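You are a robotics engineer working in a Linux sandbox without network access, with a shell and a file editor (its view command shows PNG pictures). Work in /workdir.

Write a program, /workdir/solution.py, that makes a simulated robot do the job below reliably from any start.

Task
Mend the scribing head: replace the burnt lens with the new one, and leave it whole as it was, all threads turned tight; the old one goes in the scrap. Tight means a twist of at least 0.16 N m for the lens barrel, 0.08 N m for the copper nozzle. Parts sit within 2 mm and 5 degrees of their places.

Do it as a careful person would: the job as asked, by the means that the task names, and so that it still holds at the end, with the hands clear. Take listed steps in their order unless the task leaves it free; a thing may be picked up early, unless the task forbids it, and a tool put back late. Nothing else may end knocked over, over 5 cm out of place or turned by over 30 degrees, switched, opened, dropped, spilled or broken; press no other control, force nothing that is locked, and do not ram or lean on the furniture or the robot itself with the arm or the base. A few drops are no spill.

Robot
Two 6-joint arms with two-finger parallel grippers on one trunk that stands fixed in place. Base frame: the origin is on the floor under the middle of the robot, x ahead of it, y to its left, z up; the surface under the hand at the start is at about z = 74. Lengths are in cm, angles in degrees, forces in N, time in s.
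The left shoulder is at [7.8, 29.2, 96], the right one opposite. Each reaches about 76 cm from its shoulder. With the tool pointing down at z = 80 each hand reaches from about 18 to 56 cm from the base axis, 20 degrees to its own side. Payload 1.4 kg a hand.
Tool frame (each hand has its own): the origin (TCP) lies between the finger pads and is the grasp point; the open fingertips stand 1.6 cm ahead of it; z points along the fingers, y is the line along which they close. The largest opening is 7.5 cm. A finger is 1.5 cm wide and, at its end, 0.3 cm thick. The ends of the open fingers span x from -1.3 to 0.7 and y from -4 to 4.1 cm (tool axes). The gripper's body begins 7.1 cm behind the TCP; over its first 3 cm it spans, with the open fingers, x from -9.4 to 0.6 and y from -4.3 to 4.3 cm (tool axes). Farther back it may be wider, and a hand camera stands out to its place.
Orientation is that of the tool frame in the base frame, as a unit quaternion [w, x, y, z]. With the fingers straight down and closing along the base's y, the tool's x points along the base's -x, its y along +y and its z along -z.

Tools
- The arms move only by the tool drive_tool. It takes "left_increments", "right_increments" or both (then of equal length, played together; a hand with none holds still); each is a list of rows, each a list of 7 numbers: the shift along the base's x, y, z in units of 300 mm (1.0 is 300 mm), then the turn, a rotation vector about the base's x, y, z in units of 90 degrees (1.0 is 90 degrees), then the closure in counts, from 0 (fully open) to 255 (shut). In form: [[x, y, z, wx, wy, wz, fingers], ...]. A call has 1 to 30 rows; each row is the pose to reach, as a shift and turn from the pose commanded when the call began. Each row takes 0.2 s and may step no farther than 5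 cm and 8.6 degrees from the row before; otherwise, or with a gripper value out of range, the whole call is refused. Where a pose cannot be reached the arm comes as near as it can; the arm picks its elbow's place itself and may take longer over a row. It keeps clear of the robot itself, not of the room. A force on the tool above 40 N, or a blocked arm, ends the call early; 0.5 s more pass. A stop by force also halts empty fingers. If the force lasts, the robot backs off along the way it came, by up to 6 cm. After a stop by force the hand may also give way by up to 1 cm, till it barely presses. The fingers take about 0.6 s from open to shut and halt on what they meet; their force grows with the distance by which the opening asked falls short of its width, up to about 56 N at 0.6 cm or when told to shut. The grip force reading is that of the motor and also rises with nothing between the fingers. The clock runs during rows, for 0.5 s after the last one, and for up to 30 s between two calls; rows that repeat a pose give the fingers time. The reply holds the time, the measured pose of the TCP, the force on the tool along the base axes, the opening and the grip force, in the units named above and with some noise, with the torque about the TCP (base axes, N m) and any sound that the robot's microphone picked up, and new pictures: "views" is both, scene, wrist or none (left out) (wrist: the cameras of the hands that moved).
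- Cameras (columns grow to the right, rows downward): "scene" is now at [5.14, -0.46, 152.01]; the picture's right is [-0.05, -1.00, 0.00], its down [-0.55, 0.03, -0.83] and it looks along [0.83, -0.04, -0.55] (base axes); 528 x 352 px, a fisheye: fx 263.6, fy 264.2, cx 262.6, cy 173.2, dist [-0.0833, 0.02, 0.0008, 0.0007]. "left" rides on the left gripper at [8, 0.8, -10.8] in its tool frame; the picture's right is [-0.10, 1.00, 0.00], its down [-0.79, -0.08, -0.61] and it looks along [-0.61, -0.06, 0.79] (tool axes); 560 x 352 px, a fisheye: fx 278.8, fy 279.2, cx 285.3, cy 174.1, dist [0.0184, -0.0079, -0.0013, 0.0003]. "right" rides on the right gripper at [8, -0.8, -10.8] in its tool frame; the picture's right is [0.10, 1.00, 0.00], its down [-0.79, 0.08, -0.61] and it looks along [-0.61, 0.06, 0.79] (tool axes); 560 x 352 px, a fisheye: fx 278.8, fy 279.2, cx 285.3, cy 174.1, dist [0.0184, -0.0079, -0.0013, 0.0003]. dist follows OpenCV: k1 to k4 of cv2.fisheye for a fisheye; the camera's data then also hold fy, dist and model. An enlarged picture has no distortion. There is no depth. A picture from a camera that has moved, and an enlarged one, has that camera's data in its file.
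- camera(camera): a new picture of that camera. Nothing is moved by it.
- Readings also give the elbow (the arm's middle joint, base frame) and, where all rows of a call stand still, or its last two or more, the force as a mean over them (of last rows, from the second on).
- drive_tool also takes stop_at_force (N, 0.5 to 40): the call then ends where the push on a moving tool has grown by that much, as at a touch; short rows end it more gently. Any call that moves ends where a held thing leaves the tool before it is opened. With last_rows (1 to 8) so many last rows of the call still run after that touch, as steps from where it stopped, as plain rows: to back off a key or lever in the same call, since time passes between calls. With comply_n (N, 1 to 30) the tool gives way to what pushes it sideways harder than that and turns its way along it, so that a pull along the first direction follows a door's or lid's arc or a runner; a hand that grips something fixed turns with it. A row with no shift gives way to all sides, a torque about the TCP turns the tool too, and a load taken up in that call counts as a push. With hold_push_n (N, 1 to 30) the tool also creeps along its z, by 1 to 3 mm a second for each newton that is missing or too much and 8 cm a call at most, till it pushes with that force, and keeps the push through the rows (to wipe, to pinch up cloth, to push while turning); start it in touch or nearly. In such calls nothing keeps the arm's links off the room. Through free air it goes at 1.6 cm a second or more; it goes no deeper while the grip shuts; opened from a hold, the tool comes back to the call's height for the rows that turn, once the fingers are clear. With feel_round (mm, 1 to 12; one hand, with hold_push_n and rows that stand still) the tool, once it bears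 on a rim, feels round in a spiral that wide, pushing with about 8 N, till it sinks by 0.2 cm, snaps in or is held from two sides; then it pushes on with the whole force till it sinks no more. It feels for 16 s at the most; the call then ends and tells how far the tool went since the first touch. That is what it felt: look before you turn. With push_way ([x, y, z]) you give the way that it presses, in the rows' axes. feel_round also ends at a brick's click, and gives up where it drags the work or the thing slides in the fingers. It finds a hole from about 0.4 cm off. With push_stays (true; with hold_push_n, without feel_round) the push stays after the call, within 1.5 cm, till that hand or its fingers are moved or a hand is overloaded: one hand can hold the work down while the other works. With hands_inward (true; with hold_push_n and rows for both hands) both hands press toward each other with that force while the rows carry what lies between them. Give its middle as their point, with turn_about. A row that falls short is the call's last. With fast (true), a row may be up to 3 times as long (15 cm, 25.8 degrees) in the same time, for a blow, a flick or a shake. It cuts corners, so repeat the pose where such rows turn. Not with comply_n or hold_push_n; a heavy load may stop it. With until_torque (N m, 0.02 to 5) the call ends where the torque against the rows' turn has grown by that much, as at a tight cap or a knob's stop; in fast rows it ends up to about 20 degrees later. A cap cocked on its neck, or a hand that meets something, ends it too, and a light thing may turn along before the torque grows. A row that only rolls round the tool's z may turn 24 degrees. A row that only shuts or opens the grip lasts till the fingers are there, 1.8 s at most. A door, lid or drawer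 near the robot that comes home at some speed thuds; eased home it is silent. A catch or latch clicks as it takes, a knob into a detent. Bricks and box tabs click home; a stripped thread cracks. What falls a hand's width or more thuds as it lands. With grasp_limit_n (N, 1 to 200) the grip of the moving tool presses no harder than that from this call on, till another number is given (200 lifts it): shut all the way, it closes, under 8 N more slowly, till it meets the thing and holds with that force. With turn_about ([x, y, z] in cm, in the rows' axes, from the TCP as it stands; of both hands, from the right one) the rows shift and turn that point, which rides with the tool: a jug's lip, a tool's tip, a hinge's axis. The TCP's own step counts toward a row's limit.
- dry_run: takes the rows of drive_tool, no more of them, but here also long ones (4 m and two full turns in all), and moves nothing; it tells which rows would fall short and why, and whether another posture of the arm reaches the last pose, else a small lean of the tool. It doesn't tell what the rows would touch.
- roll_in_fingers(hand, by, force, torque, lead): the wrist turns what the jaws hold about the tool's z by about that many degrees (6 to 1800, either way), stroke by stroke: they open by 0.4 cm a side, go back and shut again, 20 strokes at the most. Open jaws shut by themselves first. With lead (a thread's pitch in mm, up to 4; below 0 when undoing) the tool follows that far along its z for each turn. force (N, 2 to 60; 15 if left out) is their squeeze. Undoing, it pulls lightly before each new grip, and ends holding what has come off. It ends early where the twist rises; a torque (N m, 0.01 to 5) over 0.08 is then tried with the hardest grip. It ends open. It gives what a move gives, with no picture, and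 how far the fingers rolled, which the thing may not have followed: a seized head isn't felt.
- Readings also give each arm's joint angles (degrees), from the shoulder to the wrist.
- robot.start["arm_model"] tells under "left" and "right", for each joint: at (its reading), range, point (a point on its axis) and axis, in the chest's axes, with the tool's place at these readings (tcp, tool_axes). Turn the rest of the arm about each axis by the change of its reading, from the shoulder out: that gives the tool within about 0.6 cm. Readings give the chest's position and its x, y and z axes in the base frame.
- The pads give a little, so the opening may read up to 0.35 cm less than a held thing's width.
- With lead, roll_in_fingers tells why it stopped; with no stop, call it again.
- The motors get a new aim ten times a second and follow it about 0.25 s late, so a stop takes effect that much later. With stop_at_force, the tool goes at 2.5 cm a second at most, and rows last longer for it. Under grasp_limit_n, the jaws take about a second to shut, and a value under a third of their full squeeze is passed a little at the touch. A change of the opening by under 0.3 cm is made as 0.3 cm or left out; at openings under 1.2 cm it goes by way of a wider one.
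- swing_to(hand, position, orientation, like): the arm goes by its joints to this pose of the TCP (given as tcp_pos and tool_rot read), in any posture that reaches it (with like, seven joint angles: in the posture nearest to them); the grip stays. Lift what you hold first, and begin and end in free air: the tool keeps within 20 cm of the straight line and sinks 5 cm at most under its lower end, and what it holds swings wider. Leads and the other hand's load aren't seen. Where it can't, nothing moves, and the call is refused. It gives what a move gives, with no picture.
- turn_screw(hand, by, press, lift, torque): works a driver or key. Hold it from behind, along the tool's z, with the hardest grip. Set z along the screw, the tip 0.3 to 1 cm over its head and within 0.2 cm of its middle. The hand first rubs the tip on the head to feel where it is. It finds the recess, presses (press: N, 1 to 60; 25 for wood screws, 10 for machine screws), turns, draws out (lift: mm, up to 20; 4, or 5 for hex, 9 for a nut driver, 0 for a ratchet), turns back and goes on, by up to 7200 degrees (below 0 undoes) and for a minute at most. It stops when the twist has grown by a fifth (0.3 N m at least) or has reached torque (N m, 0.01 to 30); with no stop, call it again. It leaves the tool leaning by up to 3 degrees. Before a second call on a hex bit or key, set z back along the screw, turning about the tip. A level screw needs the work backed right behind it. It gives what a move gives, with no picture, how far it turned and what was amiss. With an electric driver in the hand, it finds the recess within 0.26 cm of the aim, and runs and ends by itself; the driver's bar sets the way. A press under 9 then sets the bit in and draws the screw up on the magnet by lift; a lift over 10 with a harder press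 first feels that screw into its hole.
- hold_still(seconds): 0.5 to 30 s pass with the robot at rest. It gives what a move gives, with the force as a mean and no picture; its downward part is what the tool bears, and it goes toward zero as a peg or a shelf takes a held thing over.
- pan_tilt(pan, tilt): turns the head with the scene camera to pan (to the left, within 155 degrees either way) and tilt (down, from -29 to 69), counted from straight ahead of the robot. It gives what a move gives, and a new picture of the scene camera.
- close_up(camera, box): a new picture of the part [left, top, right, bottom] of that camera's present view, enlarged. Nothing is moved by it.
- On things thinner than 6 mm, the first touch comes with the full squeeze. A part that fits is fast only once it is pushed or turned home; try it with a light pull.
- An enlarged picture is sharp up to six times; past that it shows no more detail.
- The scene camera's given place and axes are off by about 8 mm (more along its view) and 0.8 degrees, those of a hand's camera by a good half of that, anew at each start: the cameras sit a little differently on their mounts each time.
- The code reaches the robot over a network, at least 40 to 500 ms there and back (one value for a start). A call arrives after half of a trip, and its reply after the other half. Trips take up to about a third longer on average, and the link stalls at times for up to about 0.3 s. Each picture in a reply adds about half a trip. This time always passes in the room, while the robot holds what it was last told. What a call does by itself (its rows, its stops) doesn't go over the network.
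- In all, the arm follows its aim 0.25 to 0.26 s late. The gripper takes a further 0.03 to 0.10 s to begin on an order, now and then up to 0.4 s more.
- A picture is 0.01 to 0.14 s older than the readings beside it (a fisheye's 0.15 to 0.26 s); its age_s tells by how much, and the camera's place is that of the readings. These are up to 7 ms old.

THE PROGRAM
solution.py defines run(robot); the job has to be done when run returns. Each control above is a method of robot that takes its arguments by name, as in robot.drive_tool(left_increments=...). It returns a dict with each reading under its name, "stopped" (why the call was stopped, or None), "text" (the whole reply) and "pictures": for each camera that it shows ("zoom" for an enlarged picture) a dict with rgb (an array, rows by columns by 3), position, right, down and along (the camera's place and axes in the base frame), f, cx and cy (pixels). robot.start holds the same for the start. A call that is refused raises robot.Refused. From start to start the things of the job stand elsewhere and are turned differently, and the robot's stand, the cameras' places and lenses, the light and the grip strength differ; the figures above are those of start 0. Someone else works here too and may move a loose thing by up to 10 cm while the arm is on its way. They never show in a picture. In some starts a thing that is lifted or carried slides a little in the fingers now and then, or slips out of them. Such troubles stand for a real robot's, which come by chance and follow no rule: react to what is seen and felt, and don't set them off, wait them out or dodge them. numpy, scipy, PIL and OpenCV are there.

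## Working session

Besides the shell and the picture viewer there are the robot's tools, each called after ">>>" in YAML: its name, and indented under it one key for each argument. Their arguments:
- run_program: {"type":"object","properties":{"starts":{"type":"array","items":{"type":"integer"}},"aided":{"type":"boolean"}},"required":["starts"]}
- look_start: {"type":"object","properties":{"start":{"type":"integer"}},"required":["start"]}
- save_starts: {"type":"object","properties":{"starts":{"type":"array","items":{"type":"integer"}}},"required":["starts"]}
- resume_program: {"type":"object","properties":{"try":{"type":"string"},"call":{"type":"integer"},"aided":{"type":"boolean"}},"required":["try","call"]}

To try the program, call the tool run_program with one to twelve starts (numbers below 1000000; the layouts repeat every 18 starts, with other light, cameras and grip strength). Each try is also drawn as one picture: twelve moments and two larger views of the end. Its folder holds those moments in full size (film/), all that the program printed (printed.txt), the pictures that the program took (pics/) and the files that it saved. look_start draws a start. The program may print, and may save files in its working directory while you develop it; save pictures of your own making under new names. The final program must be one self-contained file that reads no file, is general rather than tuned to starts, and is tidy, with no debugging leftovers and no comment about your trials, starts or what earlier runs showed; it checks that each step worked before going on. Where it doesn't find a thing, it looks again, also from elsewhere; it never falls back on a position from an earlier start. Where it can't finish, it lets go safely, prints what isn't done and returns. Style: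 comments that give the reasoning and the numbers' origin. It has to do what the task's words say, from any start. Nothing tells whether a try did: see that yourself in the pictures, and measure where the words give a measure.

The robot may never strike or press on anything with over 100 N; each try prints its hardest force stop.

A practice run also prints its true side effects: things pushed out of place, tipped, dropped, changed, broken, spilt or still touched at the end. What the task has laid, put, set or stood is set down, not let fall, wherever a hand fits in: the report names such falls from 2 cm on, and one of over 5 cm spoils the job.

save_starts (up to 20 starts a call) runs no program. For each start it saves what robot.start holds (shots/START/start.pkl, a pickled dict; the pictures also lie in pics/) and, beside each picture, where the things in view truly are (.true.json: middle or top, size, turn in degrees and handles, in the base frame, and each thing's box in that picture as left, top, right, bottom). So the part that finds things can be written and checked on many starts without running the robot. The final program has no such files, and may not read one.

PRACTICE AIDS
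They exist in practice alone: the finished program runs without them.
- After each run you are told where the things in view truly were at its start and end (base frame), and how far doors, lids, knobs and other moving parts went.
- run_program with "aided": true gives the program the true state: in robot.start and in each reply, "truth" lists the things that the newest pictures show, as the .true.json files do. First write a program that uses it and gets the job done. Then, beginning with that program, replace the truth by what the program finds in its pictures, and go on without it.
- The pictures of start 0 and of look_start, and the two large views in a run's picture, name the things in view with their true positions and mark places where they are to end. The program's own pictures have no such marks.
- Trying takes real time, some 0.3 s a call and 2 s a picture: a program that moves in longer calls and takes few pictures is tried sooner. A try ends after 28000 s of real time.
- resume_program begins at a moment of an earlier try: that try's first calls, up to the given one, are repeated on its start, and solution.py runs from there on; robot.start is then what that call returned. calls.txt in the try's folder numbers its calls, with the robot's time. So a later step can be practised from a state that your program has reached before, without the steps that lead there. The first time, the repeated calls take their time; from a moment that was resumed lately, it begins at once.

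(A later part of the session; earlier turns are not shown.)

```bash
cd /workdir && cat src/a_geometry.py src/b_view.py
```

```text
import copy
import itertools

import cv2
import numpy as np
from scipy import ndimage
from scipy.spatial.transform import Rotation

UP = np.array([0.0, 0.0, 1.0])
BENCH = 74.0                # height of the bench top, from the task


class Trouble(Exception):
    """A step that could not be done, with the reason in words."""


class Slipped(Trouble):
    """A part has left the fingers."""


# ---------------------------------------------------------------- geometry
# Lengths are in cm and angles in degrees; a pose is a 4 x 4 matrix.

def unit(v):
    v = np.asarray(v, float)
    return v / np.maximum(np.linalg.norm(v, axis=-1, keepdims=True), 1e-12)


def norm(v):
    return float(np.linalg.norm(v))


def rot(v):
    return Rotation.from_rotvec(np.array(v, float), degrees=True).as_matrix()


def rotvec(R):
    return Rotation.from_matrix(R).as_rotvec(degrees=True)


def pose(p=(0, 0, 0), R=np.eye(3)):
    T = np.eye(4)
    T[:3, :3], T[:3, 3] = R, p
    return T


def inv(T):
    return pose(-T[:3, :3].T @ T[:3, 3], T[:3, :3].T)


def apply(T, P):
    return np.asarray(P, float) @ T[:3, :3].T + T[:3, 3]


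def nudge(T, d):
    """T shifted by d[:3] and turned about its own origin by the rotation vector d[3:]."""
    return pose(T[:3, 3] + d[:3], rot(d[3:]) @ T[:3, :3])


def gap(A, B):
    """The nudge that takes B to A."""
    return np.r_[A[:3, 3] - B[:3, 3], rotvec(A[:3, :3] @ B[:3, :3].T)]


def lifted(T, height):
    return pose(UP * height) @ T


def spin(angle, z=0.0):
    """A turn about a part's own axis, and a step along it."""
    return pose(UP * z, rot(UP * angle))


def standing(xy, yaw=0.0, z=BENCH):
    return pose([xy[0], xy[1], z], rot(UP * yaw))


def yaw_of(T):
    return float(np.degrees(np.arctan2(T[1, 0], T[0, 0])))


def angle_between(a, b):
    return float(np.degrees(np.arccos(np.clip(unit(a) @ unit(b), -1, 1))))


def wrap(angle, period=360.0):
    return (angle + period / 2) % period - period / 2


def tool_pose(point, heading, lean=0.0):
    """Fingers down at `point`, the camera looking along `heading`, the tips swung forward by `lean`."""
    return pose(point, rot(UP * heading) @ rot([0, 180 - lean, 0]))


def heading_of(T):
    return float(np.degrees(np.arctan2(-T[0, 1], T[1, 1])))


def holding(height, lean, back=0.0):
    """A hold, that is an upright part's pose in the tool frame: the pads, 1 cm ahead of the TCP, lie
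    `height` above its underside and `back` short of its axis."""
    return inv(backed(tool_pose([-back, 0, height], 0, lean), 1.0))


def held_at(place, hold, heading):
    """The tool's pose that has a part at `place`, turned about the part's axis to this heading."""
    return place @ spin(heading - heading_of(place @ inv(hold))) @ inv(hold)


def backed(T, distance):
    return T @ pose([0, 0, -distance])


def line(A, B, step=1.0, turn=8.0):
    """Poses on the straight way from A to B, without A."""
    d = gap(B, A)
    n = int(max(1, np.ceil(norm(d[:3]) / step), np.ceil(norm(d[3:]) / turn)))
    return [nudge(A, d * i / n) for i in range(1, n + 1)]


# ---------------------------------------------------------------- pictures

# Mixes of red, green and blue in which a material stands out from what lies beside it.
SHADES = {
    "dark": (-1 / 3, -1 / 3, -1 / 3), "light": (1 / 3, 1 / 3, 1 / 3), "white": (0, 0.3, 0.7),
    "copper": (1, -0.3, -0.7), "brass": (0.6, 0.4, -1), "red": (1, -0.5, -0.5), "blue": (-1, 0, 1),
}
# The hues of the coloured materials, in degrees.
HUES = {"red": (-15, 9), "copper": (10, 31), "brass": (32, 62), "blue": (-160, -120)}


class View:
    """A picture with its camera. Colours are divided by the bench's grey, which takes out light and cast."""

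    def __init__(self, picture):
        self.rgb = picture["rgb"]
        self.size = np.array(self.rgb.shape[1::-1])
        axes = np.array([picture["right"], picture["down"], picture["along"]]).T
        self.given = pose(picture["position"], Rotation.from_matrix(axes).as_matrix())
        self.T = self.given
        self.focal = np.array([picture["f"], picture.get("fy", picture["f"])])
        self.centre = np.array([picture["cx"], picture["cy"]])
        self.fisheye = np.r_[np.array(picture["dist"])[::-1], 1.0] if picture.get("model") == "fisheye" else None
        pixels = self.rgb[::4, ::4].reshape(-1, 3).astype(np.float32)
        level = pixels.mean(1)
        grey = (np.ptp(pixels, axis=1) < 0.25 * pixels.max(1)) & (level > 0.5 * np.percentile(level, 90))
        self.image = self.rgb / np.median(pixels[grey] if grey.any() else pixels + 1, axis=0)
        self.covers = []        # convex sets of points that hide what lies behind them
        self._shades = {}

    @property
    def eye(self):
        return self.T[:3, 3]

    def pix(self, P):
        c = apply(inv(self.T), np.atleast_2d(P))
        if self.fisheye is None:
            return c[:, :2] / np.maximum(c[:, 2:], 0.1) * self.focal + self.centre
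        r = np.maximum(np.hypot(c[:, 0], c[:, 1]), 1e-9)
        a = np.arctan2(r, c[:, 2])
        return c[:, :2] * (a * np.polyval(self.fisheye, a * a) / r)[:, None] * self.focal + self.centre

    def rays(self, uv):
        m = (np.atleast_2d(uv) - self.centre) / self.focal
        if self.fisheye is not None:
            a = r = np.maximum(np.hypot(m[:, 0], m[:, 1]), 1e-9)
            for _ in range(8):
                a = r / np.polyval(self.fisheye, a * a)
            m = m * (np.tan(np.minimum(a, 1.5)) / r)[:, None]
        return unit(np.c_[m, np.ones(len(m))]) @ self.T[:3, :3].T

    def onto(self, uv, z):
        """Where the rays of these pixels meet the level z."""
        rays = self.rays(uv)
        return self.eye + rays * ((z - self.eye[2]) / np.minimum(rays[:, 2:], -0.02))

    def scale(self, point):
        """Pixels to the centimetre at this point."""
        across = unit(np.cross(self.T[:3, 1], point - self.eye))
        return 10 * norm(np.diff(self.pix([point, point + 0.1 * across]), axis=0))

    def inside(self, uv, border=3):
        return ((uv > border) & (uv < self.size - 1 - border)).all(-1)

    def shade(self, name, blur=0.8):
        if (name, blur) not in self._shades:
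            self._shades[name, blur] = cv2.GaussianBlur(self.image @ np.float32(SHADES[name]), (0, 0), blur)
        return self._shades[name, blur]

    def coloured(self, name):
        """The pixels that have this material's colour."""
        hue, saturation, value = cv2.split(cv2.cvtColor(cv2.GaussianBlur(self.image, (0, 0), 0.8), cv2.COLOR_RGB2HSV))
        if name == "white":
            return (saturation < 0.2) & (value > 1.2)
        return (wrap(hue) > HUES[name][0]) & (wrap(hue) < HUES[name][1]) & (saturation > 0.35) & (value > 0.25)

    def behind(self, uv, solids, border=3.0):
        """Which pixels fall on the outline of one of these convex sets of points, or near it."""
        hidden = np.zeros(len(uv), bool)
        for solid in solids:
            corners = cv2.convexHull(self.pix(solid).astype(np.float32))[:, 0].astype(float)
            sides = unit(np.roll(corners, -1, 0) - corners)
            normals = np.c_[sides[:, 1], -sides[:, 0]]
            normals *= np.sign(((corners - corners.mean(0)) * normals).sum(1))[:, None]
            hidden |= (uv @ normals.T - (corners * normals).sum(1)).max(1) < border
        return hidden


def sample(image, uv):
    return ndimage.map_coordinates(image, [uv[..., 1], uv[..., 0]], order=1, mode="nearest")


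# ---------------------------------------------------------------- fitting outlines to pictures
# An outline is a table with a row for each point on a part's visible edges: the point, the edge's
# direction, the way out of the material, and the index of the shade that falls off there.

def edge(shade, points, along, out):
    along, out = np.broadcast_to(along, points.shape), np.broadcast_to(out, points.shape)
    return np.c_[points, along, out, np.full(len(points), list(SHADES).index(shade))]


def arc(shade, radius, z, count, middle=0.0, half=np.pi, centre=(0, 0), side=1):
    a = middle + half * (2 * (np.arange(count) + 0.5) / max(count, 1) - 1)
    out = np.c_[np.cos(a), np.sin(a), np.zeros(count)]
    return edge(shade, out * radius + [*centre, z], np.cross(UP, out), side * out)


def bevel(shade, eye, start, end, out, radius, count):
    """The silhouette of a rounded edge whose axis runs from start to end."""
    points = start + np.linspace(0.06, 0.94, count)[:, None] * (end - start)
    along = unit(end - start)
    normal = unit(np.cross(along, points - eye))
    normal *= np.sign(normal @ out)[:, None]
    return edge(shade, points + radius * normal, along, normal)


def placed(T, edges):
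    edges = np.vstack(edges)
    return np.c_[apply(T, edges[:, :3]), edges[:, 3:6] @ T[:3, :3].T, edges[:, 6:9] @ T[:3, :3].T, edges[:, 9]]


def unhidden(view, edges, solids):
    uv = view.pix(edges[:, :3])
    return edges[view.inside(uv) & ~view.behind(uv, solids)]


def in_picture(view, edges):
    """The pixels of an outline, and its outward normals there."""
    uv = view.pix(edges[:, :3])
    along = unit(view.pix(edges[:, :3] + 0.01 * edges[:, 3:6]) - uv)
    normal = np.c_[along[:, 1], -along[:, 0]]
    out = view.pix(edges[:, :3] + 0.01 * edges[:, 6:9]) - uv
    return uv, normal * np.sign((out * normal).sum(1))[:, None]


def find_edges(view, edges, reach):
    """How far along each normal, within `reach` pixels, the shade falls most steeply, and whether it does."""
    uv, normal = in_picture(view, edges)
    steps = np.arange(-np.ceil(reach) - 1.5, np.ceil(reach) + 1.6, 0.5)
    profile = np.zeros((len(uv), len(steps)))
    for index, shade in enumerate(SHADES):
        rows = edges[:, 9] == index
        if rows.any():
            profile[rows] = sample(view.shade(shade), uv[rows, None] + steps[:, None] * normal[rows, None])
    fall, steps = profile[:, :-2] - profile[:, 2:], steps[1:-1]
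    peak = (fall[:, 1:-1] >= fall[:, :-2]) & (fall[:, 1:-1] >= fall[:, 2:])
    # Near edges are favoured, and beyond a clear step more contrast counts for nothing.
    merit = np.minimum(fall[:, 1:-1], 0.12) * peak * np.exp(-0.5 * (steps[1:-1] / reach) ** 2)
    k, rows = merit.argmax(1) + 1, np.arange(len(uv))
    before, at, after = fall[rows, k - 1], fall[rows, k], fall[rows, k + 1]
    offset = steps[k] + 0.25 * np.clip((before - after) / np.minimum(before + after - 2 * at, -1e-6), -1, 1)
    return uv, normal, offset, merit.max(1) > 0.02      # 2 % of the bench's grey is above the grain


class Fit:
    """A part's pose in a view; `share` of its outline was found there, `doubt` is the pose's covariance."""

    def __init__(self, T, share=0.0, doubt=None):
        self.T, self.share, self.doubt = T, share, doubt


def refine(view, outline, T, slack, reach, prior=None):
    """Pull outline(view, T) on to the picture's edges. `slack` is how far the pose may well lie from
    `prior` (shift and turn, in the base's axes), `reach` how far off the outline may be at first (cm)."""
    prior = T if prior is None else prior
    stiffness = np.diag(1 / np.square(slack))
    reach = max(3.0, reach * view.scale(T[:3, 3]))
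    for reach in [*np.geomspace(reach, 3.0, 5), 2.5, 2.5]:
        edges = outline(view, T)
        if len(edges) < 12:
            return Fit(T)
        uv, normal, offset, found = find_edges(view, edges, reach)
        pull = np.stack([((view.pix(edges[:, :3] + 0.01 * e) - uv) * normal).sum(1) / 0.01 for e in np.eye(3)], 1)
        J = np.c_[pull, np.radians(np.cross(edges[:, :3] - T[:3, 3], pull))]
        step, strayed = np.zeros(6), gap(T, prior)
        for width in np.geomspace(reach, max(1.5, reach / 2.5), 4):
            # Neighbouring points err alike, so each counts as good to a quarter of the width only.
            miss = offset - J @ step
            weight = found / (1 + (2 * miss / width) ** 2) ** 2 / (width / 2) ** 2
            information = J.T @ (J * weight[:, None]) + stiffness
            step = np.linalg.solve(information, J.T @ (weight * offset) - stiffness @ strayed)
        T = nudge(T, step)
    return Fit(T, float(np.mean(found & (np.abs(offset - J @ step) < 1.5))), np.linalg.inv(information))


def search(view, outline, guesses, reach):
    """Slide each guess's outline over the picture by up to `reach` cm; the pose that suits the edges best."""
    best, best_score, slopes = guesses[0], -np.inf, {}
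    for T in guesses:
        edges = outline(view, T)
        if len(edges) < 12:
            continue
        edges = edges[::max(1, len(edges) // 80)]
        middle = edges[:, :3].mean(0)
        uv, normal = in_picture(view, edges)
        span = reach * view.scale(middle)
        stride = int(np.clip(span / 22, 2, 5))
        count = int(span // stride)
        shifts = stride * np.mgrid[-count:count + 1, -count:count + 1].reshape(2, -1).T
        score = np.zeros(len(shifts))
        for index in np.unique(edges[:, 9]).astype(int):
            if (index, stride) not in slopes:
                slopes[index, stride] = np.gradient(view.shade(list(SHADES)[index], 0.7 * stride))
            down, right = slopes[index, stride]
            rows = edges[:, 9] == index
            at = np.clip(np.round(uv[rows]).astype(int)[:, None] + shifts, 0, view.size - 1)
            gx, gy = right[at[..., 1], at[..., 0]], down[at[..., 1], at[..., 0]]
            fall = -(gx * normal[rows, :1] + gy * normal[rows, 1:])
            # Edges that run another way count for little; a step of 20 % of the grey is a full one.
            score += np.clip(2 * fall - np.hypot(gx, gy), 0, 0.11 / stride).sum(0) * stride / len(edges)
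        if score.max() > best_score:
            ray = view.rays(view.pix(middle) + shifts[score.argmax()])[0]
            best_score, best = score.max(), pose(view.eye + ray * norm(middle - view.eye) - middle) @ T
    return best
```

```bash
cd /workdir && cat src/c_parts.py src/e_bench.py
```

```text
# ---------------------------------------------------------------- the parts
# Dimensions were measured in enlarged hand-camera pictures. Each part's frame has its origin in the
# middle of its underside and z along its axis.

PLATE = np.array([4.2, 3.2, 0.83])      # half length, half width and height of the head's foot plate
WASHERS = [(x, y) for x in (3.4, -3.4) for y in (2.4, -2.4)]
BLOCK, BLOCK_TOP = 2.37, 4.2            # half width and top of the block on the plate
COLLAR_R, COLLAR_TOP = 1.8, 5.2         # the brass collar on the block
SEAT = 4.8                              # underside of a lens that sits in the collar
RING_R, RING_H, MOUTH_R = 1.745, 1.8, 1.5       # the lenses and rings are all of one size
SPIGOT, PITCH = 0.4, 1.4                # each ring's narrower foot sinks into the ring below
RIM_TIGHT, RIM_FREE = 4.3, 4.6          # the barrel's rim above the bench: screwed home, and off its thread
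BARREL_R, BARREL_SHOULDER = 2.32, 6.88  # its knurled wall: radius and height
NOZZLE_R, NOZZLE_FOOT, NOZZLE_SHOULDER, NOZZLE_TIP = 1.215, 8.22, 9.15, 10.2    # above the barrel's rim
TRAY_HALF, TRAY_H, TRAY_FLOOR = 5.93, 2.2, 0.4


def cylinder(T, radius, bottom, top):
    return apply(T, np.vstack([arc("dark", radius, z, 16)[:, :3] for z in (bottom, top)]))


def cuboid(T, half_x, half_y, bottom, top):
    return apply(T, [(x, y, z) for x in (half_x, -half_x) for y in (half_y, -half_y) for z in (bottom, top)])


def facing(view, T, radius):
    """The eye's bearing in the part's frame, and half the angle of a cylinder's wall that it sees."""
    eye = apply(inv(T), view.eye)
    return np.arctan2(eye[1], eye[0]), np.arccos(min(0.95, radius / max(norm(eye[:2]), 1e-6)))


def box_outline(view, T, shade, half, radius, count, foot=True):
    """The silhouette of a box with rounded edges: its near sides' feet and its far sides' tops."""
    eye, edges = apply(inv(T), view.eye), []
    for out in np.array([(1, 0, 0), (-1, 0, 0), (0, 1, 0), (0, -1, 0)], float):
        middle, along = out * (half - radius), np.cross(UP, out) * (half - radius)
        near = (eye - middle) @ out > 0
        middle = middle + UP * (0.75 * radius if near else half[2] - radius)
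        if foot or not near:
            edges.append(bevel(shade, eye, middle - along, middle + along, out, radius, count))
    return edges


def base_outline(view, T):
    """The dark plate and block against the bench, and the washers."""
    plate = box_outline(view, T, "dark", PLATE, 0.12, 24)
    for centre in WASHERS:
        plate += [arc("dark", 0.164, 1.02, 8, centre=centre), arc("light", 0.34, 0.99, 12, centre=centre)]
    block = box_outline(view, T, "dark", np.array([BLOCK, BLOCK, BLOCK_TOP]), 0.12, 16, foot=False)
    return np.vstack([unhidden(view, placed(T, plate), [cuboid(T, BLOCK, BLOCK, PLATE[2], BLOCK_TOP)]),
                      unhidden(view, placed(T, block), [cuboid(T, *PLATE[:2], 0, PLATE[2])])])


def nozzle_outline(view, T):
    """The copper nozzle, in the barrel's frame."""
    bearing, half = facing(view, T, NOZZLE_R)
    edges = [arc("copper", NOZZLE_R, NOZZLE_FOOT, 24, bearing, half), arc("dark", 0.075, NOZZLE_TIP, 6)]
    # The shoulder's far rim shows except where the cone stands before it.
    cone = np.vstack([cylinder(T, 0.18, NOZZLE_TIP, NOZZLE_TIP), cylinder(T, 0.8, NOZZLE_SHOULDER, NOZZLE_SHOULDER)])
    rim = placed(T, [arc("copper", NOZZLE_R, NOZZLE_SHOULDER, 24, bearing + np.pi, np.pi - half)])
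    return np.vstack([placed(T, edges), unhidden(view, rim, [cone])])


def ring_outline(view, T, shade, radius=RING_R, foot=SPIGOT, top=RING_H, bare=True, stands_out=True):
    """A ring's wall against what lies around it, and its rims if it is `bare` of other rings. Its foot
    `stands_out` unless it sits on its own colour. Bevels take 0.02 cm off the edges."""
    bearing, half = facing(view, T, radius)
    edges = [arc(shade, radius - 0.015, foot + 0.02, 24 * stands_out, bearing, 0.92 * half)]
    for out in arc(shade, 1, 0, 2, bearing, 2 * half)[:, :3]:
        edges.append(edge(shade, radius * out + np.outer(np.linspace(foot + 0.2, top - 0.2, 6), UP), UP, out))
    if bare:
        edges.append(arc(shade, radius - 0.03, top - 0.025, 28, bearing + np.pi, 0.95 * (np.pi - half)))
        edges.append(arc(shade, radius - RING_R + MOUTH_R, top, 16, bearing, 1.0, side=-1))
    return placed(T, edges)


class Thing:
    """Something on the bench, with the pose T at which it was last seen. A subclass gives its `outline`,
    its `posts` (radius, bottom and top of the cylinders that hold it), and the `mark` by which it is
    spotted from afar (colour, height and width)."""

    yaws = [0]      # the turns in which it looks different
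    sure = 0.75     # the share of its outline that tells it from all else in a picture

    def __init__(self, name):
        self.name, self.T = name, None
        self.floor = BENCH      # what it stands on
        self.hold = None        # its pose in the tool frame, while it is held

    @property
    def height(self):
        return max(top for _, _, top in self.posts())

    def solids(self, T):
        return [cylinder(T, *post) for post in self.posts()]

    def visible(self, view, T):
        return unhidden(view, self.outline(view, T), view.covers)

    def guess(self, view, T, reach, yaws):
        return search(view, self.visible, [T @ spin(yaw) for yaw in yaws], reach)

    def genuine(self, view, T):
        return True


class Tray(Thing):
    yaws = range(0, 90, 6)
    sure = 0.4      # its label breaks the outline, and nothing else is so large and red

    def posts(self):
        return [(1.35 * TRAY_HALF, 0, TRAY_H)]

    def solids(self, T):
        return [cuboid(T, TRAY_HALF, TRAY_HALF, 0, TRAY_H)]

    def mark(self):
        return "red", TRAY_H / 2, 2.4 * TRAY_HALF

    def outline(self, view, T):
        return placed(T, box_outline(view, T, "red", np.array([TRAY_HALF, TRAY_HALF, TRAY_H]), 0.2, 20))


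class Barrel(Thing):
    """The barrel with the nozzle on it. Held 4.2 cm above its rim, the nozzle's tip just clears the palm."""

    width, grip_height, grip_force = 2 * BARREL_R, 4.2, 45
    depth = SEAT + SPIGOT + 4 * PITCH - RIM_FREE        # how far it goes down over the stack

    def posts(self):
        return [(BARREL_R, 0, BARREL_SHOULDER), (NOZZLE_R, BARREL_SHOULDER, NOZZLE_TIP)]

    def mark(self):
        return "copper", NOZZLE_SHOULDER, 2 * NOZZLE_R

    def outline(self, view, T):
        """Grey metal hardly shows against the bench: what does is the nozzle, and the rim before the head."""
        bearing, half = facing(view, T, BARREL_R)
        rim = placed(T, [arc("light", BARREL_R, 0, 30 * (T[2, 3] > BENCH + 3.5), bearing, 0.9 * half)])
        return np.vstack([nozzle_outline(view, T), rim])


class Pile(Thing):
    """One or more rings, nested from the bottom up. The fingers take the lowest, and the others ride on it."""

    width, grip_height, grip_force, depth = 2 * RING_R, 1.25, 15, SPIGOT

    def __init__(self, name, shades):
        super().__init__(name)
        self.shades = shades

    def posts(self):
        return [(RING_R, SPIGOT, SPIGOT + PITCH * len(self.shades))]

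    def mark(self):
        return self.shades[-1], PITCH * len(self.shades), 2.2 * RING_R

    def outline(self, view, T):
        in_collar = abs(T[2, 3] - BENCH - SEAT) < 0.7
        return np.vstack([ring_outline(view, T @ spin(0, PITCH * i), shade, bare=i == len(self.shades) - 1,
                                       stands_out=not (shade == "brass" and in_collar))
                          for i, shade in enumerate(self.shades)])


class Lens(Pile):
    def __init__(self, name, burnt):
        super().__init__(name, ["brass"])
        self.burnt = burnt

    def genuine(self, view, T):
        """The burnt glass has an orange scorch from 0.5 to 1 cm off its middle; the new one is pale blue."""
        glass = view.pix(apply(T, arc("dark", 0.75, 1.2, 16)[:, :3]))
        return (np.median(sample(view.shade("copper"), glass)) > 0.15) == self.burnt


class Head(Thing):
    """The base with its collar, and the `parts` that it carries, from the bottom up."""

    yaws = range(0, 180, 6)

    def __init__(self, name, parts):
        super().__init__(name)
        self.parts = parts
        self.rim = RIM_TIGHT

    def seat(self, part):
        """How high above the bench this part's underside belongs."""
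        if isinstance(part, Barrel):
            return self.rim
        below = self.parts[:self.parts.index(part)] if part in self.parts else self.parts
        return SEAT + PITCH * sum(len(each.shades) for each in below)

    def shown(self, T):
        """The parts that show, with their poses. The barrel hides all others."""
        shown = [part for part in self.parts if isinstance(part, Barrel)] or self.parts
        return [(part, T @ spin(0, self.seat(part))) for part in shown]

    def posts(self):
        posts = [(norm(PLATE[:2]), 0, PLATE[2]), (1.4 * BLOCK, 0, BLOCK_TOP), (COLLAR_R, BLOCK_TOP, COLLAR_TOP)]
        return posts + [(r, T[2, 3] + low, T[2, 3] + high) for part, T in self.shown(pose()) for r, low, high in part.posts()]

    def mark(self):
        if not self.parts:
            return "brass", COLLAR_TOP, 2 * COLLAR_R
        colour, height, width = self.parts[-1].mark()
        return colour, self.seat(self.parts[-1]) + height, width

    def outline(self, view, T):
        # Each layer hides what lies below it.
        edges = unhidden(view, base_outline(view, T), [cylinder(T, COLLAR_R, BLOCK_TOP, COLLAR_TOP)])
        edges = np.vstack([edges, ring_outline(view, T, "brass", COLLAR_R, BLOCK_TOP - 0.02, COLLAR_TOP, not self.parts)])
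        for part, seat in self.shown(T):
            edges = np.vstack([unhidden(view, edges, part.solids(seat)), part.outline(view, seat)])
        return edges

    def guess(self, view, T, reach, yaws):
        """A camera that is a few degrees off sees the nozzle beside its place, so it is sought by itself."""
        if reach < 2 or self.mark()[0] != "copper":
            return super().guess(view, T, reach, yaws)

        def base(view, T):
            edges = self.visible(view, T)
            return edges[apply(inv(T), edges[:, :3])[:, 2] < BLOCK_TOP + 0.05]

        foot = search(view, base, [T @ spin(yaw) for yaw in yaws], reach)
        barrel = search(view, nozzle_outline, [T @ spin(0, self.rim)], reach)
        axis = unit(apply(barrel, UP * NOZZLE_SHOULDER) - foot[:3, 3])
        return nudge(foot, np.r_[0, 0, 0, np.degrees(np.cross(foot[:3, 2], axis))])


def spot(view, thing, slack, plausible):
    """The best fit of a thing anywhere in a picture, starting from each patch of its mark's colour.
    `plausible` sorts out patches by the place where they would be."""
    colour, height, width = thing.mark()
    patches, _ = ndimage.label(ndimage.binary_closing(view.coloured(colour), iterations=2))
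    best = Fit(None)
    for rows, columns in ndimage.find_objects(patches):
        low, high = np.array([columns.start, rows.start]), np.array([columns.stop, rows.stop])
        mark = view.onto((low + high - 1) / 2, BENCH + height)[0]
        whole = view.inside(np.array([low, high])).all()
        if whole and 0.4 < (high - low).max() / view.scale(mark) / width < 1.9 and plausible(mark):
            guess = thing.guess(view, standing(mark), max(2.0, width / 3), thing.yaws)
            fit = refine(view, thing.visible, guess, slack, 0.4, standing(guess[:2, 3], yaw_of(guess)))
            if fit.share > best.share and thing.genuine(view, fit.T):
                best = fit
    return best


# ---------------------------------------------------------------- the bench

class Bench:
    """What the scene camera shows of the bench itself: where it is bare, and where the leaflet stands."""

    CELL, CORNER, SHAPE = 0.5, np.array([10.0, -65.0]), (160, 260)      # a map of all that the arms reach
    LEAFLET = np.array([14.5, 21.0, 28.7])      # a tilted A3 sheet: how far it leans back, half its width, its height

    def __init__(self, view, head):
        self.shift = np.zeros(2)        # from the scene camera's idea of a place to the arm's
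        cells = np.moveaxis(np.indices(self.SHAPE), 0, -1) * self.CELL + self.CORNER
        uv = view.pix(np.c_[cells.reshape(-1, 2), np.full(cells[..., 0].size, BENCH)]).reshape(cells.shape)
        top = cv2.remap(cv2.GaussianBlur(view.image, (0, 0), 0.6), np.float32(uv), None, cv2.INTER_LINEAR)
        around = np.abs(np.linalg.norm(cells - head.T[:2, 3], axis=-1) - 8) < 2
        top = top / np.median(top[around], axis=0)
        light = top.mean(-1)
        tint = np.ptp(cv2.GaussianBlur(top / light[..., None], (0, 0), 1.5), axis=-1)
        self.leaflet = self.find_leaflet(top[..., 0], (tint < 0.08) & (light > 0.65) & (light < 1.2), head)
        # Bare bench has the tint of the grey round the head and no edges. The floor is much alike, but it
        # is not joined to what lies beside or behind the head.
        even = (tint < 0.04) & (np.hypot(*np.gradient(light)) < 0.04) & (np.abs(light - 1) < 0.3)
        regions, _ = ndimage.label(ndimage.binary_opening(even, iterations=3))
        behind = (cells - head.T[:2, 3]) @ (head.T[:2, 3] if self.leaflet is None else self.leaflet[:2, 0]) > 0
        bare = np.isin(regions, regions[around & behind]) & (regions > 0)
        self.room = ndimage.distance_transform_edt(bare) * self.CELL

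    def at(self, image, xy):
        cells = (np.asarray(xy)[..., :2] - self.shift - self.CORNER) / self.CELL
        return ndimage.map_coordinates(np.float32(image), np.moveaxis(cells, -1, 0), order=1)

    def find_leaflet(self, light, grey, head):
        """Its foot is a long straight step from grey bench to cream paper, somewhere behind the head.
        The pose's x points behind it."""
        best, best_score = None, 0.15
        grid = np.moveaxis(np.mgrid[3:40:self.CELL, -55:55], 0, -1)
        for yaw in range(-76, 77, 2):
            turn = rot(UP * yaw)[:2, :2]
            points = head.T[:2, 3] + grid @ turn.T
            step = self.at(light, points + 0.5 * turn[:, 0]) - self.at(light, points - 0.5 * turn[:, 0])
            step = np.clip(step, 0, 0.6) * (0.3 + 0.7 * self.at(grey, points - 2 * turn[:, 0]))
            score = ndimage.uniform_filter1d(step, int(2 * self.LEAFLET[1]), axis=1, mode="constant")
            if score.max() > best_score:
                best, best_score = standing(points.reshape(-1, 2)[score.argmax()], yaw), score.max()
        return best

    def in_leaflet(self, points):
        return apply(inv(self.leaflet), points - [*self.shift, 0])

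    def printed(self, eye, point):
        """Whether what seems to be at this point is a drawing on the leaflet."""
        if self.leaflet is None:
            return False
        return bool((self.leaflet_gap(np.linspace(eye, point, 200)) < 0.01).any())

    def leaflet_gap(self, points):
        """About how far these points are from the leaflet and the space under it."""
        if self.leaflet is None:
            return np.full(len(points), np.inf)
        (x, y, z), (back, half, height) = self.in_leaflet(points).T, self.LEAFLET
        return np.max([(z * back - x * height) / np.hypot(back, height), np.abs(y) - half - 2, z - height], axis=0)
```

```bash
cd /workdir && cat src/d_arm.py src/f_plan.py
```

```text
# ---------------------------------------------------------------- the arms

JOINTS = [0, 1, 3, 4, 5, 6]     # of the seven angles in the readings, the third never moves
OPEN, TIP = 7.5, 1.6            # widest opening, and the fingertips ahead of the TCP


# A finger's silhouette in its camera: up the pad's far edge, over the tip and down the finger's back.
# Tool frame, with y counted from the pad's face; triangulated from pictures at several openings.
FINGER = np.array([(-5.03, 0.23, -3.41), (-1.81, -0.01, 0.12), (-0.49, -0.02, 1.56), (0.5, -0.02, 1.6),
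                   (0.55, 0.26, 1.7), (0.66, 0.73, -1.2), (0.77, 2.23, -4.97)])


def finger_solids(opening):
    """The two fingers, and the slide that they run on, in the tool frame."""
    tip = np.vstack([FINGER[1:6], [(-2.9, 0.05, -1.2), (0.66, 0, -1.2)]])
    root = np.array([*tip[-3:], (0.8, 2.9, -6.7), (0.8, 0.3, -6.7), (-7.5, 0.3, -6.7)])
    fingers = [(shape + [0, opening / 2, 0]) * [1, side, 1] for side in (1, -1) for shape in (tip, root)]
    return [*fingers, cuboid(pose([-4.3, 0, 0]), 5.1, 6.0, -9.0, -6.5)]


def finger_outline(view, T, opening):
    edges = []
    for side in (1, -1):
        corners = (FINGER + [0, opening / 2, 0]) * [1, side, 1]
        outward = [(0, -side, 0)] * 3 + [(1, 0, 1)] + [(0, side, 0)] * 2
        for start, end, out, count in zip(corners, corners[1:], outward, (10, 8, 8, 5, 14, 16)):
            points = start + np.linspace(0.15, 0.85, count)[:, None] * (end - start)
            edges.append(edge("dark", points, unit(end - start), out))
    return unhidden(view, placed(T, edges), [])


class Arm:
    """One arm. Its readings are off by degrees, so it carries a model of that error, which every sight of
    the head improves. All poses that go in and out are true ones by that model."""

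    # Doubt about each joint's reading: a fixed offset, a drift over 60 degrees of travel, and the sag
    # under the arm's weight (degrees per N m); then about the camera's turn on its mount.
    DOUBT = np.r_[0.7, 2.0, 2.5, 2.5, 2.0, 3.5, [0.4] * 6, 0.01, 0.15, 0.3, 1.0, 1.0, 0.01, [0.45] * 3]

    def __init__(self, robot, side):
        self.robot, self.side = robot, side
        start = robot.start
        model, chest = start["arm_model"][side], pose(start["chest position"], np.array(start["chest axes"]).T)
        self.zero = np.array(model["at"])[JOINTS]
        self.limits = np.array(model["range"])[JOINTS]
        self.points = apply(chest, np.array(model["point"])[JOINTS])
        self.axes = unit(np.array(model["axis"])[JOINTS] @ chest[:3, :3].T)
        self.tool = chest @ pose(model["tcp"], Rotation.from_matrix(np.array(model["tool_axes"]).T).as_matrix())
        self.shoulder = self.points[0]
        self.errors = np.zeros(len(self.DOUBT))
        self.sightings = []
        self.take(start)
        self.command = self.read
        self.closure = 0
        self.load = None
        self.mount = inv(self.read) @ View(start["pictures"][side]).given    # the camera as the robot places it
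        self.mount_error = np.zeros(3)

    # -- kinematics

    def chain(self, angles):
        """For rows of joint angles: the tool's poses, and each joint's point and axis."""
        angles = np.atleast_2d(angles)
        R, t = np.tile(np.eye(3), (len(angles), 1, 1)), np.zeros((len(angles), 3))
        points, axes = [], []
        for point, axis, angle in zip(self.points, self.axes, (angles - self.zero).T):
            points.append(R @ point + t)
            axes.append(R @ axis)
            R = R @ rot(angle[:, None] * axis)
            t = points[-1] - R @ point
        T = np.tile(np.eye(4), (len(angles), 1, 1))
        T[:, :3, :3], T[:, :3, 3] = R, t
        return T @ self.tool, np.stack(points, 1), np.stack(axes, 1)

    def misreading(self, angles, errors):
        """True minus read joint angles."""
        T, points, axes = self.chain(angles)
        # Rough link masses (kg) suffice: the sag per N m is fitted.
        links = [(1.4, points[:, 1:3].mean(1)), (1.0, points[:, 2:4].mean(1)), (0.45, points[:, 3:5].mean(1)),
                 (0.4, points[:, 5]), (0.7, (T @ [-4, 0, -8, 1])[:, :3])]
        weight = np.stack([sum(mass * 0.098 * (np.cross(UP, centre - points[:, j]) * axes[:, j]).sum(1)
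                               for mass, centre in links[max(0, j - 1):]) for j in range(6)], 1)
        usual = np.array([0, 30, 90, 60, 90, 0]), np.array([0, 8, 5, 0, 0, 0])     # a working posture, its torques
        return errors[:6] + errors[6:12] * (angles - usual[0]) / 60 + errors[12:18] * (weight - usual[1])

    def correction(self, angles, errors):
        """What takes a read pose to the true one."""
        angles = np.atleast_2d(angles)
        return self.chain(angles + self.misreading(angles, errors))[0] @ np.linalg.inv(self.chain(angles)[0])

    def solve(self, poses):
        """The joint readings at which the tool truly has these poses, and their room to the joints' ends."""
        poses = np.array(poses).reshape(-1, 4, 4)
        way = poses[:, :3, 3] - 16 * poses[:, :3, 2] - 4 * poses[:, :3, 0] - self.shoulder      # to the wrist
        bearing = np.degrees(np.arctan2(way[:, 1], way[:, 0]))
        angles = np.tile([0.0, 30, 80, 60, 90, 0], (len(poses), 1))
        angles[:, 0] = bearing * self.axes[0, 2]
        angles[:, 5] = wrap(bearing - np.degrees(np.arctan2(-poses[:, 0, 1], poses[:, 1, 1])))
        for _ in range(14):
            T, points, axes = self.chain(angles)
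            # A radian of turn counts as much as 20 cm of way.
            turn = np.radians(rotvec(poses[:, :3, :3] @ T[:, :3, :3].transpose(0, 2, 1)))
            miss = np.c_[poses[:, :3, 3] - T[:, :3, 3], 20 * turn]
            J = np.concatenate([np.cross(axes, T[:, None, :3, 3] - points), 20 * axes], 2)
            step = np.degrees(np.linalg.solve(J @ J.transpose(0, 2, 1) + 0.5 * np.eye(6), J @ miss[..., None])[..., 0])
            angles = angles + step * np.minimum(1, 25 / np.maximum(np.abs(step).max(1, keepdims=True), 1e-9))
        angles = angles - self.misreading(angles - self.misreading(angles, self.errors), self.errors)
        # The elbow is kept 12 degrees short of straight, where the arm would lose a direction.
        ends = self.limits + np.outer([0, 0, 1, 0, 0, 0], [22, 0])
        room = np.minimum(angles - ends[:, 0], ends[:, 1] - angles).min(1)
        return angles, np.where(np.linalg.norm(miss, axis=1) < 0.02, room, -90)

    # -- readings

    def take(self, reply):
        side = self.side
        w, x, y, z = reply[side + "_tool_rot"]
        self.read = pose(reply[side + "_tcp_pos"], Rotation.from_quat([x, y, z, w]).as_matrix())
        self.angles = np.array(reply[side + "_joint angles"])[JOINTS]
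        self.opening = reply[side + "_opening"]
        self.force = np.array(reply.get(side + "_mean force", reply[side + "_contact_force"]))
        self.moment = np.array(reply[side + "_moment"])
        self.reply = reply

    @property
    def T(self):
        return self.correction(self.angles, self.errors)[0] @ self.read

    def bearing(self, point):
        return float(np.degrees(np.arctan2(*(np.asarray(point)[:2] - self.shoulder[:2])[::-1])))

    def distance(self, point):
        return norm(np.asarray(point)[:2] - self.shoulder[:2])

    # -- moving

    def send(self, rows, **options):
        """Command these poses, as the robot reads them. Returns why it stopped early, if it did."""
        for first in range(0, len(rows), 30):
            chunk = rows[first:first + 30]
            increments = [[*map(float, gap(T, self.command) / [30, 30, 30, 90, 90, 90]), self.closure] for T in chunk]
            self.take(self.robot.drive_tool(**{self.side + "_increments": increments}, views="none", **options))
            stopped = self.reply["stopped"]
            # After a stop the robot commands the place where the hand has got to.
            self.command = self.read if stopped else chunk[-1]
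            if self.load and self.opening < self.load.width - 0.8:
                raise Slipped(f"the {self.load.name} slipped out of the fingers")
            if stopped:
                return stopped
        return None

    def follow(self, poses, touching=False, rest=1, **options):
        """Go through these poses and stay `rest` rows at the last. In free air, the place where the hand
        comes to rest counts as commanded from then on, which takes out the joints' sag and friction."""
        angles, room = self.solve(poses)
        if room.min() < 0:
            raise Trouble(f"a pose is out of the {self.side} arm's reach")
        poses = list(self.chain(angles)[0])
        limits = (14.0, 25.0) if options.get("fast") else (4.8, 8.5)
        rows = [T for A, B in zip([self.command] + poses, poses) for T in line(A, B, *limits)]
        stopped = self.send(rows + rows[-1:] * rest, **options)
        if not touching:
            self.command = self.read
        return stopped

    def move(self, goal, step=1.0, **options):
        return self.follow(line(self.T, goal, step), **options)

    def settle(self, goal, tolerance=0.06, step=1.0):
        """Move, and make up for what the hand falls short."""
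        for _ in range(3):
            stopped = self.move(goal, step)
            if stopped or norm(self.T[:3, 3] - goal[:3, 3]) < tolerance:
                return stopped
        return None

    def open_to(self, width):
        self.load = None
        closure = int(round(255 * (1 - width / OPEN)))
        if closure != self.closure:
            self.closure = closure
            self.send([self.command] * 3)

    def squeeze(self, force, width):
        """Shut the fingers. Whether they have met something this wide; the pads give up to 0.35 cm."""
        self.closure = 255
        for _ in range(2):      # the gripper is sometimes late
            self.send([self.command] * 4, grasp_limit_n=force)
            if self.opening < width + 0.15:
                break
        return width - 0.45 < self.opening < width + 0.15

    # -- seeing

    def locate(self, view):
        """Put a view of this hand's camera where the camera truly is."""
        view.mount = pose(self.mount_error) @ inv(self.read) @ view.given
        view.T = self.T @ pose(R=rot(self.errors[18:])) @ view.mount
        view.covers = [apply(self.T, solid) for solid in finger_solids(self.opening)]
        return view

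    def find_fingers(self):
        """The camera sits up to 1.3 cm from its given place. The fingers in its picture tell where."""
        def outline(view, T):
            return finger_outline(view, T, self.opening)

        view = self.look(apply(self.T, np.vstack([(FINGER[1:6] + [0, self.opening / 2, 0]) * [1, s, 1] for s in (1, -1)])), 35)
        depths = [pose(unit(self.T[:3, 3] - view.eye) * d) @ self.T for d in np.arange(-1.5, 1.6, 0.3)]
        fit = refine(view, outline, search(view, outline, depths, 1.2), [1, 1, 1, 0.3, 0.3, 0.3], 0.25, self.T)
        if fit.share > 0.6:
            self.mount_error -= apply(inv(self.T), fit.T[:3, 3])
        return fit.share > 0.6

    def learn(self, view, fit, stand):
        """Take in a sight of the head, which stands level on the bench, and fit the error model anew. Sights
        with the same `stand` show it at the same place. Returns the head's pose."""
        _, points, axes = self.chain(self.angles)
        # Play in the joints, about 0.12 degrees each, is what the model can't follow.
        play = np.c_[np.radians(np.cross(axes[0], fit.T[:3, 3] - points[0])), axes[0]]
        doubt = fit.doubt + 0.12 ** 2 * play.T @ play + np.diag(np.square([0.01] * 3 + [0.1] * 3))
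        self.sightings.append((self.angles, self.read, view.mount @ inv(view.T) @ fit.T,
                               np.linalg.cholesky(np.linalg.inv(doubt)).T, stand))
        angles, read, seen, weights, stands = map(np.array, zip(*self.sightings))

        def misses(errors, trust):
            heads = self.correction(angles, errors) @ read @ pose(R=rot(errors[18:])) @ seen
            result = np.zeros((len(heads), 6))
            for each in np.unique(stands):
                rows = np.flatnonzero(stands == each)
                level = standing(heads[rows[-1], :2, 3], yaw_of(heads[rows[-1]]))
                miss = np.c_[heads[rows, :3, 3] - level[:3, 3], rotvec(heads[rows, :3, :3] @ level[:3, :3].T)]
                W = weights[rows] * trust[rows, None, None]
                miss, free = (W @ miss[..., None]).ravel(), W[:, :, [0, 1, 5]].reshape(-1, 3)
                result[rows] = (miss - free @ np.linalg.lstsq(free, miss, rcond=None)[0]).reshape(-1, 6)
            return result.ravel()

        trust = np.ones(len(angles))
        for _ in range(3):
            miss = misses(self.errors, trust)
            J = np.stack([(misses(self.errors + 0.01 * step, trust) - miss) / 0.01 for step in np.diag(self.DOUBT)], 1)
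            step = np.linalg.solve(J.T @ J + np.eye(len(self.DOUBT)), -J.T @ miss - self.errors / self.DOUBT)
            self.errors = self.errors + step * self.DOUBT
            # A sight that disagrees with the rest, as of a head that was tipped or pushed, loses its say.
            trust = 1 / np.sqrt(1 + np.square((miss + J @ step).reshape(-1, 6) / trust[:, None]).sum(1) / 16)
        self.trust = trust
        before = view.T
        self.locate(view)
        return view.T @ inv(before) @ fit.T

    def look(self, points, border=8):
        """An enlarged picture that holds these points."""
        wide = View(self.robot.start["pictures"][self.side])
        wide.T = self.T @ pose(self.mount_error) @ self.mount
        return self.locate(enlarge(self.robot, self.side, wide, points, border))

    def glance(self):
        return self.locate(View(self.robot.camera(camera=self.side)["pictures"][self.side]))


def enlarge(robot, camera, wide, points, border):
    uv = np.clip(wide.pix(points), 0, wide.size)
    # A box under a sixth of the picture's width shows no more detail.
    half = np.clip(np.ptp(uv, axis=0).max() / 2 + border, wide.size[0] / 12, wide.size[1] / 2)
    middle = np.clip((uv.min(0) + uv.max(0)) / 2, half, wide.size - half)
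    box = [int(v) for v in (*(middle - half), *(middle + half))]
    return View(robot.close_up(camera=camera, box=box)["pictures"]["zoom"])


# ---------------------------------------------------------------- keeping clear

SHELF = np.array([17.3, 45.0, 86.3])    # the robot's own shelf as dry_run shows it: front, half width, top
HEADINGS = np.arange(-104, 105, 8)      # from the bearing of a place; the wrist rolls 118 degrees either way


def hand_cloud(opening, load=None):
    """Balls (x, y, z, radius) that fill the hand, the camera's line of sight and the load, in the tool frame."""
    points = np.vstack([(2 * solid[:, None] + solid).reshape(-1, 3) / 3 for solid in finger_solids(opening)])
    points = points[np.unique(np.round(points / 1.5), axis=0, return_index=True)[1]]
    if load:
        points = np.vstack([points, *load.solids(load.hold)])
    camera = [(8.9, 0, -12, 2.2), (4.5, 0, -13, 2), (6, 0, -8, 0.5), (4, 0, -5, 0.5)]
    return np.vstack([np.c_[points, np.zeros(len(points))], camera, [(-4.3, 0, z, 4.5) for z in (-13, -18, -23)]])


class Planner:
    """Finds poses and ways for one hand that are within reach and clear of these things."""

    def __init__(self, arm, bench, things, opening, load=None):
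        self.arm, self.bench, self.cloud = arm, bench, hand_cloud(opening, load)
        self.posts = [(*thing.T[:2, 3], radius, thing.T[2, 3] + top) for thing in things for radius, _, top in thing.posts()]
        self.posts.append((*arm.shoulder[:2], 7, 125))      # the arm's own root and upper arm

    def clearance(self, poses):
        poses = np.array(poses)
        points = (self.cloud[:, :3] @ poses[:, :3, :3].transpose(0, 2, 1) + poses[:, None, :3, 3]).reshape(-1, 3)
        x, y, z = points.T
        # The fingertips have to come close to the bench, so it counts as 1.5 cm farther off.
        gaps = [z - BENCH + 1.5, self.bench.leaflet_gap(points), (np.c_[x, np.abs(y), z] - SHELF).max(1)]
        gaps += [np.maximum(np.hypot(x - px, y - py) - radius, z - top) for px, py, radius, top in self.posts]
        return (np.min(gaps, axis=0).reshape(len(poses), -1) - self.cloud[:, 3]).min(1)

    def costs(self, place, hold, back=0.0, rise=0.0):
        """For each heading, how awkward it is to have this hold on a part at `place`, to back off from
        there and to lift it. Returns the headings and their costs, infinite where it can't be done."""
        headings = self.arm.bearing(place[:3, 3]) + HEADINGS
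        grips = [held_at(place, hold, heading) for heading in headings]
        poses = [*grips, *(backed(T, back) for T in grips), *(lifted(T, rise) for T in grips)]
        clearance = self.clearance(poses).reshape(3, -1).min(0)
        room = self.arm.solve(poses)[1].reshape(3, -1).min(0)
        costs = np.abs(HEADINGS) / 150 + 2 * np.maximum(0, 2 - clearance) + np.maximum(0, 15 - room) / 8
        return headings, np.where((clearance > 0.4) & (room > 3), costs, np.inf)

    def best(self, *arguments):
        headings, costs = self.costs(*arguments)
        return costs.min(), headings[costs.argmin()]

    def swing(self, A, B, step):
        """A straight way on which the hand turns about the vertical in the sense that its wrist allows."""
        def heading(T):
            bearing = self.arm.bearing(T[:3, 3])
            return bearing + wrap(heading_of(T) - bearing)

        turn = heading(B) - heading(A)
        rest = gap(pose(B[:3, 3], rot(-UP * turn) @ B[:3, :3]), A)
        count = int(np.ceil(max(1, norm(rest[:3]) / step, (abs(turn) + norm(rest[3:])) / 8)))
        return [nudge(nudge(A, rest * share), np.r_[0, 0, 0, UP * turn * share]) for share in np.arange(1, count + 1) / count]

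    def route(self, goal, step):
        """Poses from where the hand is to the goal: straight, or else the shortest of many ways by two corners."""
        start = self.arm.T
        need = min(1.5, *self.clearance([start, goal])) - 0.15

        def passable(poses):
            return self.clearance(poses).min() > need and self.arm.solve(poses)[1].min() > 0.5

        straight = self.swing(start, goal, step)
        if passable(straight):
            return straight
        asides = [np.zeros(3)] + [radius * rot(UP * angle)[:, 0] for radius in (5, 11) for angle in range(0, 360, 45)]
        ways = []
        for rise in (0, 2.5, 5, 8, 11, 15):
            corners = []
            for end in (start, goal):
                level = min(start[2, 3], goal[2, 3]) + rise
                options = [pose(aside) @ lifted(end, max(0, level - end[2, 3])) for aside in asides]
                legs = [nudge(end, gap(corner, end) * share) for corner in options for share in (0.25, 0.5, 0.75, 1)]
                good = (self.clearance(legs) > need) & (self.arm.solve(legs)[1] > 0.5)
                corners.append([corner for corner, free in zip(options, good.reshape(-1, 4).all(1)) if free])
            for A, B in itertools.product(*corners):
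                places = np.array([start, A, B, goal])[:, :3, 3]
                ways.append((np.linalg.norm(np.diff(places, axis=0), axis=1).sum(), A, B))
        for _, A, B in sorted(ways, key=lambda way: way[0]):
            if passable(self.swing(A, B, 3)):
                # The hand trails its command by a row or so: a pause at the corners keeps it from cutting them.
                return [*line(start, A, step), A, *self.swing(A, B, step), B, *line(B, goal, step)]
        raise Trouble("no clear way for the hand")
```

```bash
cd /workdir && cat src/g_place.py
```

```text
# ---------------------------------------------------------------- finding things and going to them

# How far a thing's pose may lie from what is expected (cm, then degrees).
STANDING = [2, 2, 0.25, 0.8, 0.8, 5]
FROM_AFAR = [2, 2, 0.05, 1, 1, 5]
FREE = [0.5, 0.5, 0.5, 3, 3, 1]
SEEN = 0.6      # the share of its outline that shows a thing: look-alikes and chance get to about 0.5


class Workplace:
    """The two arms, the things that stand on the bench, and the means to see and reach them."""

    def __init__(self, robot):
        self.robot = robot
        self.arms = [Arm(robot, side) for side in ("left", "right")]
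        self.things = []
        self.bench = self.overview = None

    # -- moving

    def planner(self, opening, but=(), load=None):
        things = [thing for thing in self.things if thing not in but and thing.T is not None]
        return Planner(self.arm, self.bench, things, opening, load)

    def travel(self, goal):
        arm = self.arm
        stopped = arm.follow(self.planner(arm.opening, load=arm.load).route(goal, 2.0 if arm.load else 3.0))
        if stopped:
            raise Trouble(f"the hand was {stopped}")

    def stand_back(self):
        """Take the hand up and out to its side, where it hides nothing from the scene camera."""
        arm = self.arm
        out = np.copysign(20, arm.shoulder[1])
        goal = tool_pose([*(arm.shoulder + 24 * rot(UP * out)[:, 0])[:2], 101], out)
        if self.bench:
            self.travel(goal)
        else:
            arm.move(goal, 4)

    # -- looking

    def look(self, *things, margin=0.3):
        """An enlarged picture of these things from the hand."""
        if self.arm.load:
            self.arm.load.T = self.arm.T @ self.arm.load.hold
        points = np.vstack([solid for thing in things for solid in thing.solids(thing.T)])
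        return self.arm.look(np.vstack([points + margin * step for step in (*np.eye(3), *-np.eye(3))]))

    def shaded(self, view, thing):
        """The view with all that stands before this thing as covers."""
        def distance(thing):
            return norm(apply(thing.T, UP * thing.height) - view.eye)

        others = [other for other in (*self.things, self.arm.load)
                  if other and other is not thing and other.T is not None and distance(other) < distance(thing)]
        solids = [solid for other in others for solid in other.solids(other.T)]
        view = copy.copy(view)
        view.covers = view.covers + [solid for solid in solids if apply(inv(view.T), solid)[:, 2].min() > 1]
        return view

    def fit(self, view, thing, reach, slack=STANDING, yaws=(0,)):
        """Fit a thing within `reach` of its pose, and keep the new pose if it is there."""
        view = self.shaded(view, thing)
        guess = thing.guess(view, thing.T, reach, yaws)
        prior = thing.T if slack is FREE else standing(guess[:2, 3], yaw_of(guess), thing.floor)
        fit = refine(view, thing.visible, guess, slack, 0.3, prior)
        if fit.share > SEEN:
            thing.T = fit.T
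        return fit.share > SEEN

    def see(self, thing, reach):
        yaws = (0, -6, 6, -12, 12) if len(thing.yaws) > 1 else (0,)
        return self.fit(self.look(thing, margin=reach), thing, reach, yaws=yaws)

    def scan(self, views, things, slack):
        """Seek these things all over these views; those that were not found."""
        missing = list(things)
        for view in views:
            for thing in list(missing):
                def plausible(point):
                    near = thing.T is None or norm((point - thing.T[:3, 3])[:2]) < 25
                    return near and not (self.bench and self.bench.printed(view.eye, point))

                fit = spot(view, thing, slack, plausible)
                if fit.share > thing.sure:
                    thing.T = fit.T
                    missing.remove(thing)
            if not missing:
                break
        return missing

    def scene_views(self):
        """Enlarged, overlapping pictures of the bench from the scene camera, the middle ones first."""
        for y in (-21, 21, -60, 60):
            view = enlarge(self.robot, "scene", self.overview, cuboid(standing((46, y)), 28, 32, 0, 0), 0)
            view.T = pose([*self.bench.shift, 0]) @ view.T if self.bench else view.T
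            view.covers = [cuboid(pose([SHELF[0] - 6, 0, 0]), 5, SHELF[1], SHELF[2] - 1, SHELF[2] - 1)]
            yield view

    def hand_views(self, places):
        """Wide pictures from the hand, of each place from up to three sides."""
        hold = holding(17, 5, 8)
        for place in places:
            headings, costs = self.planner(self.arm.opening).costs(place, hold)
            headings = headings[np.isfinite(costs)]
            for heading in np.unique(np.percentile(headings, [10, 50, 90], method="nearest")) if len(headings) else ():
                self.travel(held_at(place, hold, heading))
                yield self.arm.glance()

    def seek(self, thing):
        """A thing is not where it should be: look round, then with the scene camera, then from other sides."""
        if not self.scan([self.arm.glance()], [thing], STANDING):
            return
        self.stand_back()
        if not self.scan(self.scene_views(), [thing], FROM_AFAR):
            return
        places = [standing(each.T[:2, 3]) for each in (thing, *self.things) if each.T is not None]
        if self.scan(self.hand_views(places), [thing], STANDING):
            raise Trouble(f"the {thing.name} is nowhere to be seen")

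    def calibrate(self, head):
        """Look at the head from several sides, to learn by how much this arm's readings are off."""
        arm, before = self.arm, head.T
        arm.open_to(OPEN)
        stand, wanted = 0, [(15, 50), (15, 100), (15, 0), (0, 50)]      # lean, and place in the range of headings
        for _ in range(8):
            lean, place = wanted[0]
            for hold in (holding(17, lean, 7), holding(15, lean + 12, 9), holding(13, lean + 24, 11)):
                headings, costs = self.planner(OPEN).costs(head.T, hold)
                if (costs < 3).any():
                    break
            else:
                raise Trouble("the head is out of reach")
            headings = headings[costs < 3]
            self.travel(held_at(head.T, hold, np.percentile(headings, 10 + 0.8 * place, method="nearest")))
            if not arm.mount_error.any():
                arm.find_fingers()
            # At first the camera may point 6 degrees off and lie 2 cm beside its place.
            reach = 2.0 if arm.sightings else 4.5
            view = self.look(head, margin=reach / 2)
            guess = head.guess(view, head.T, reach, range(-8, 9, 4))
            fit = refine(view, head.visible, guess, [2, 2, 2, 5, 5, 5], 0.4)
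            if fit.share < 0.75:
                self.seek(head)
                stand += 1
                continue
            stand += int(len(arm.sightings) > 1 and norm(fit.T[:2, 3] - head.T[:2, 3]) > 1)
            seen = arm.learn(view, fit, stand)
            head.T = standing(seen[:2, 3], yaw_of(seen))
            wanted.pop(0)
            if not wanted:
                break
        else:
            raise Trouble("the head can't be seen clearly from the hand")
        # The scene camera errs alike for all things, unless it was the head that has been moved.
        shift = (head.T - before)[:2, 3]
        if stand == 0 and norm(shift) < 4:
            self.bench.shift += shift
            for thing in self.things:
                if thing is not head and thing.T is not None:
                    thing.T = pose([*shift, 0]) @ thing.T
```

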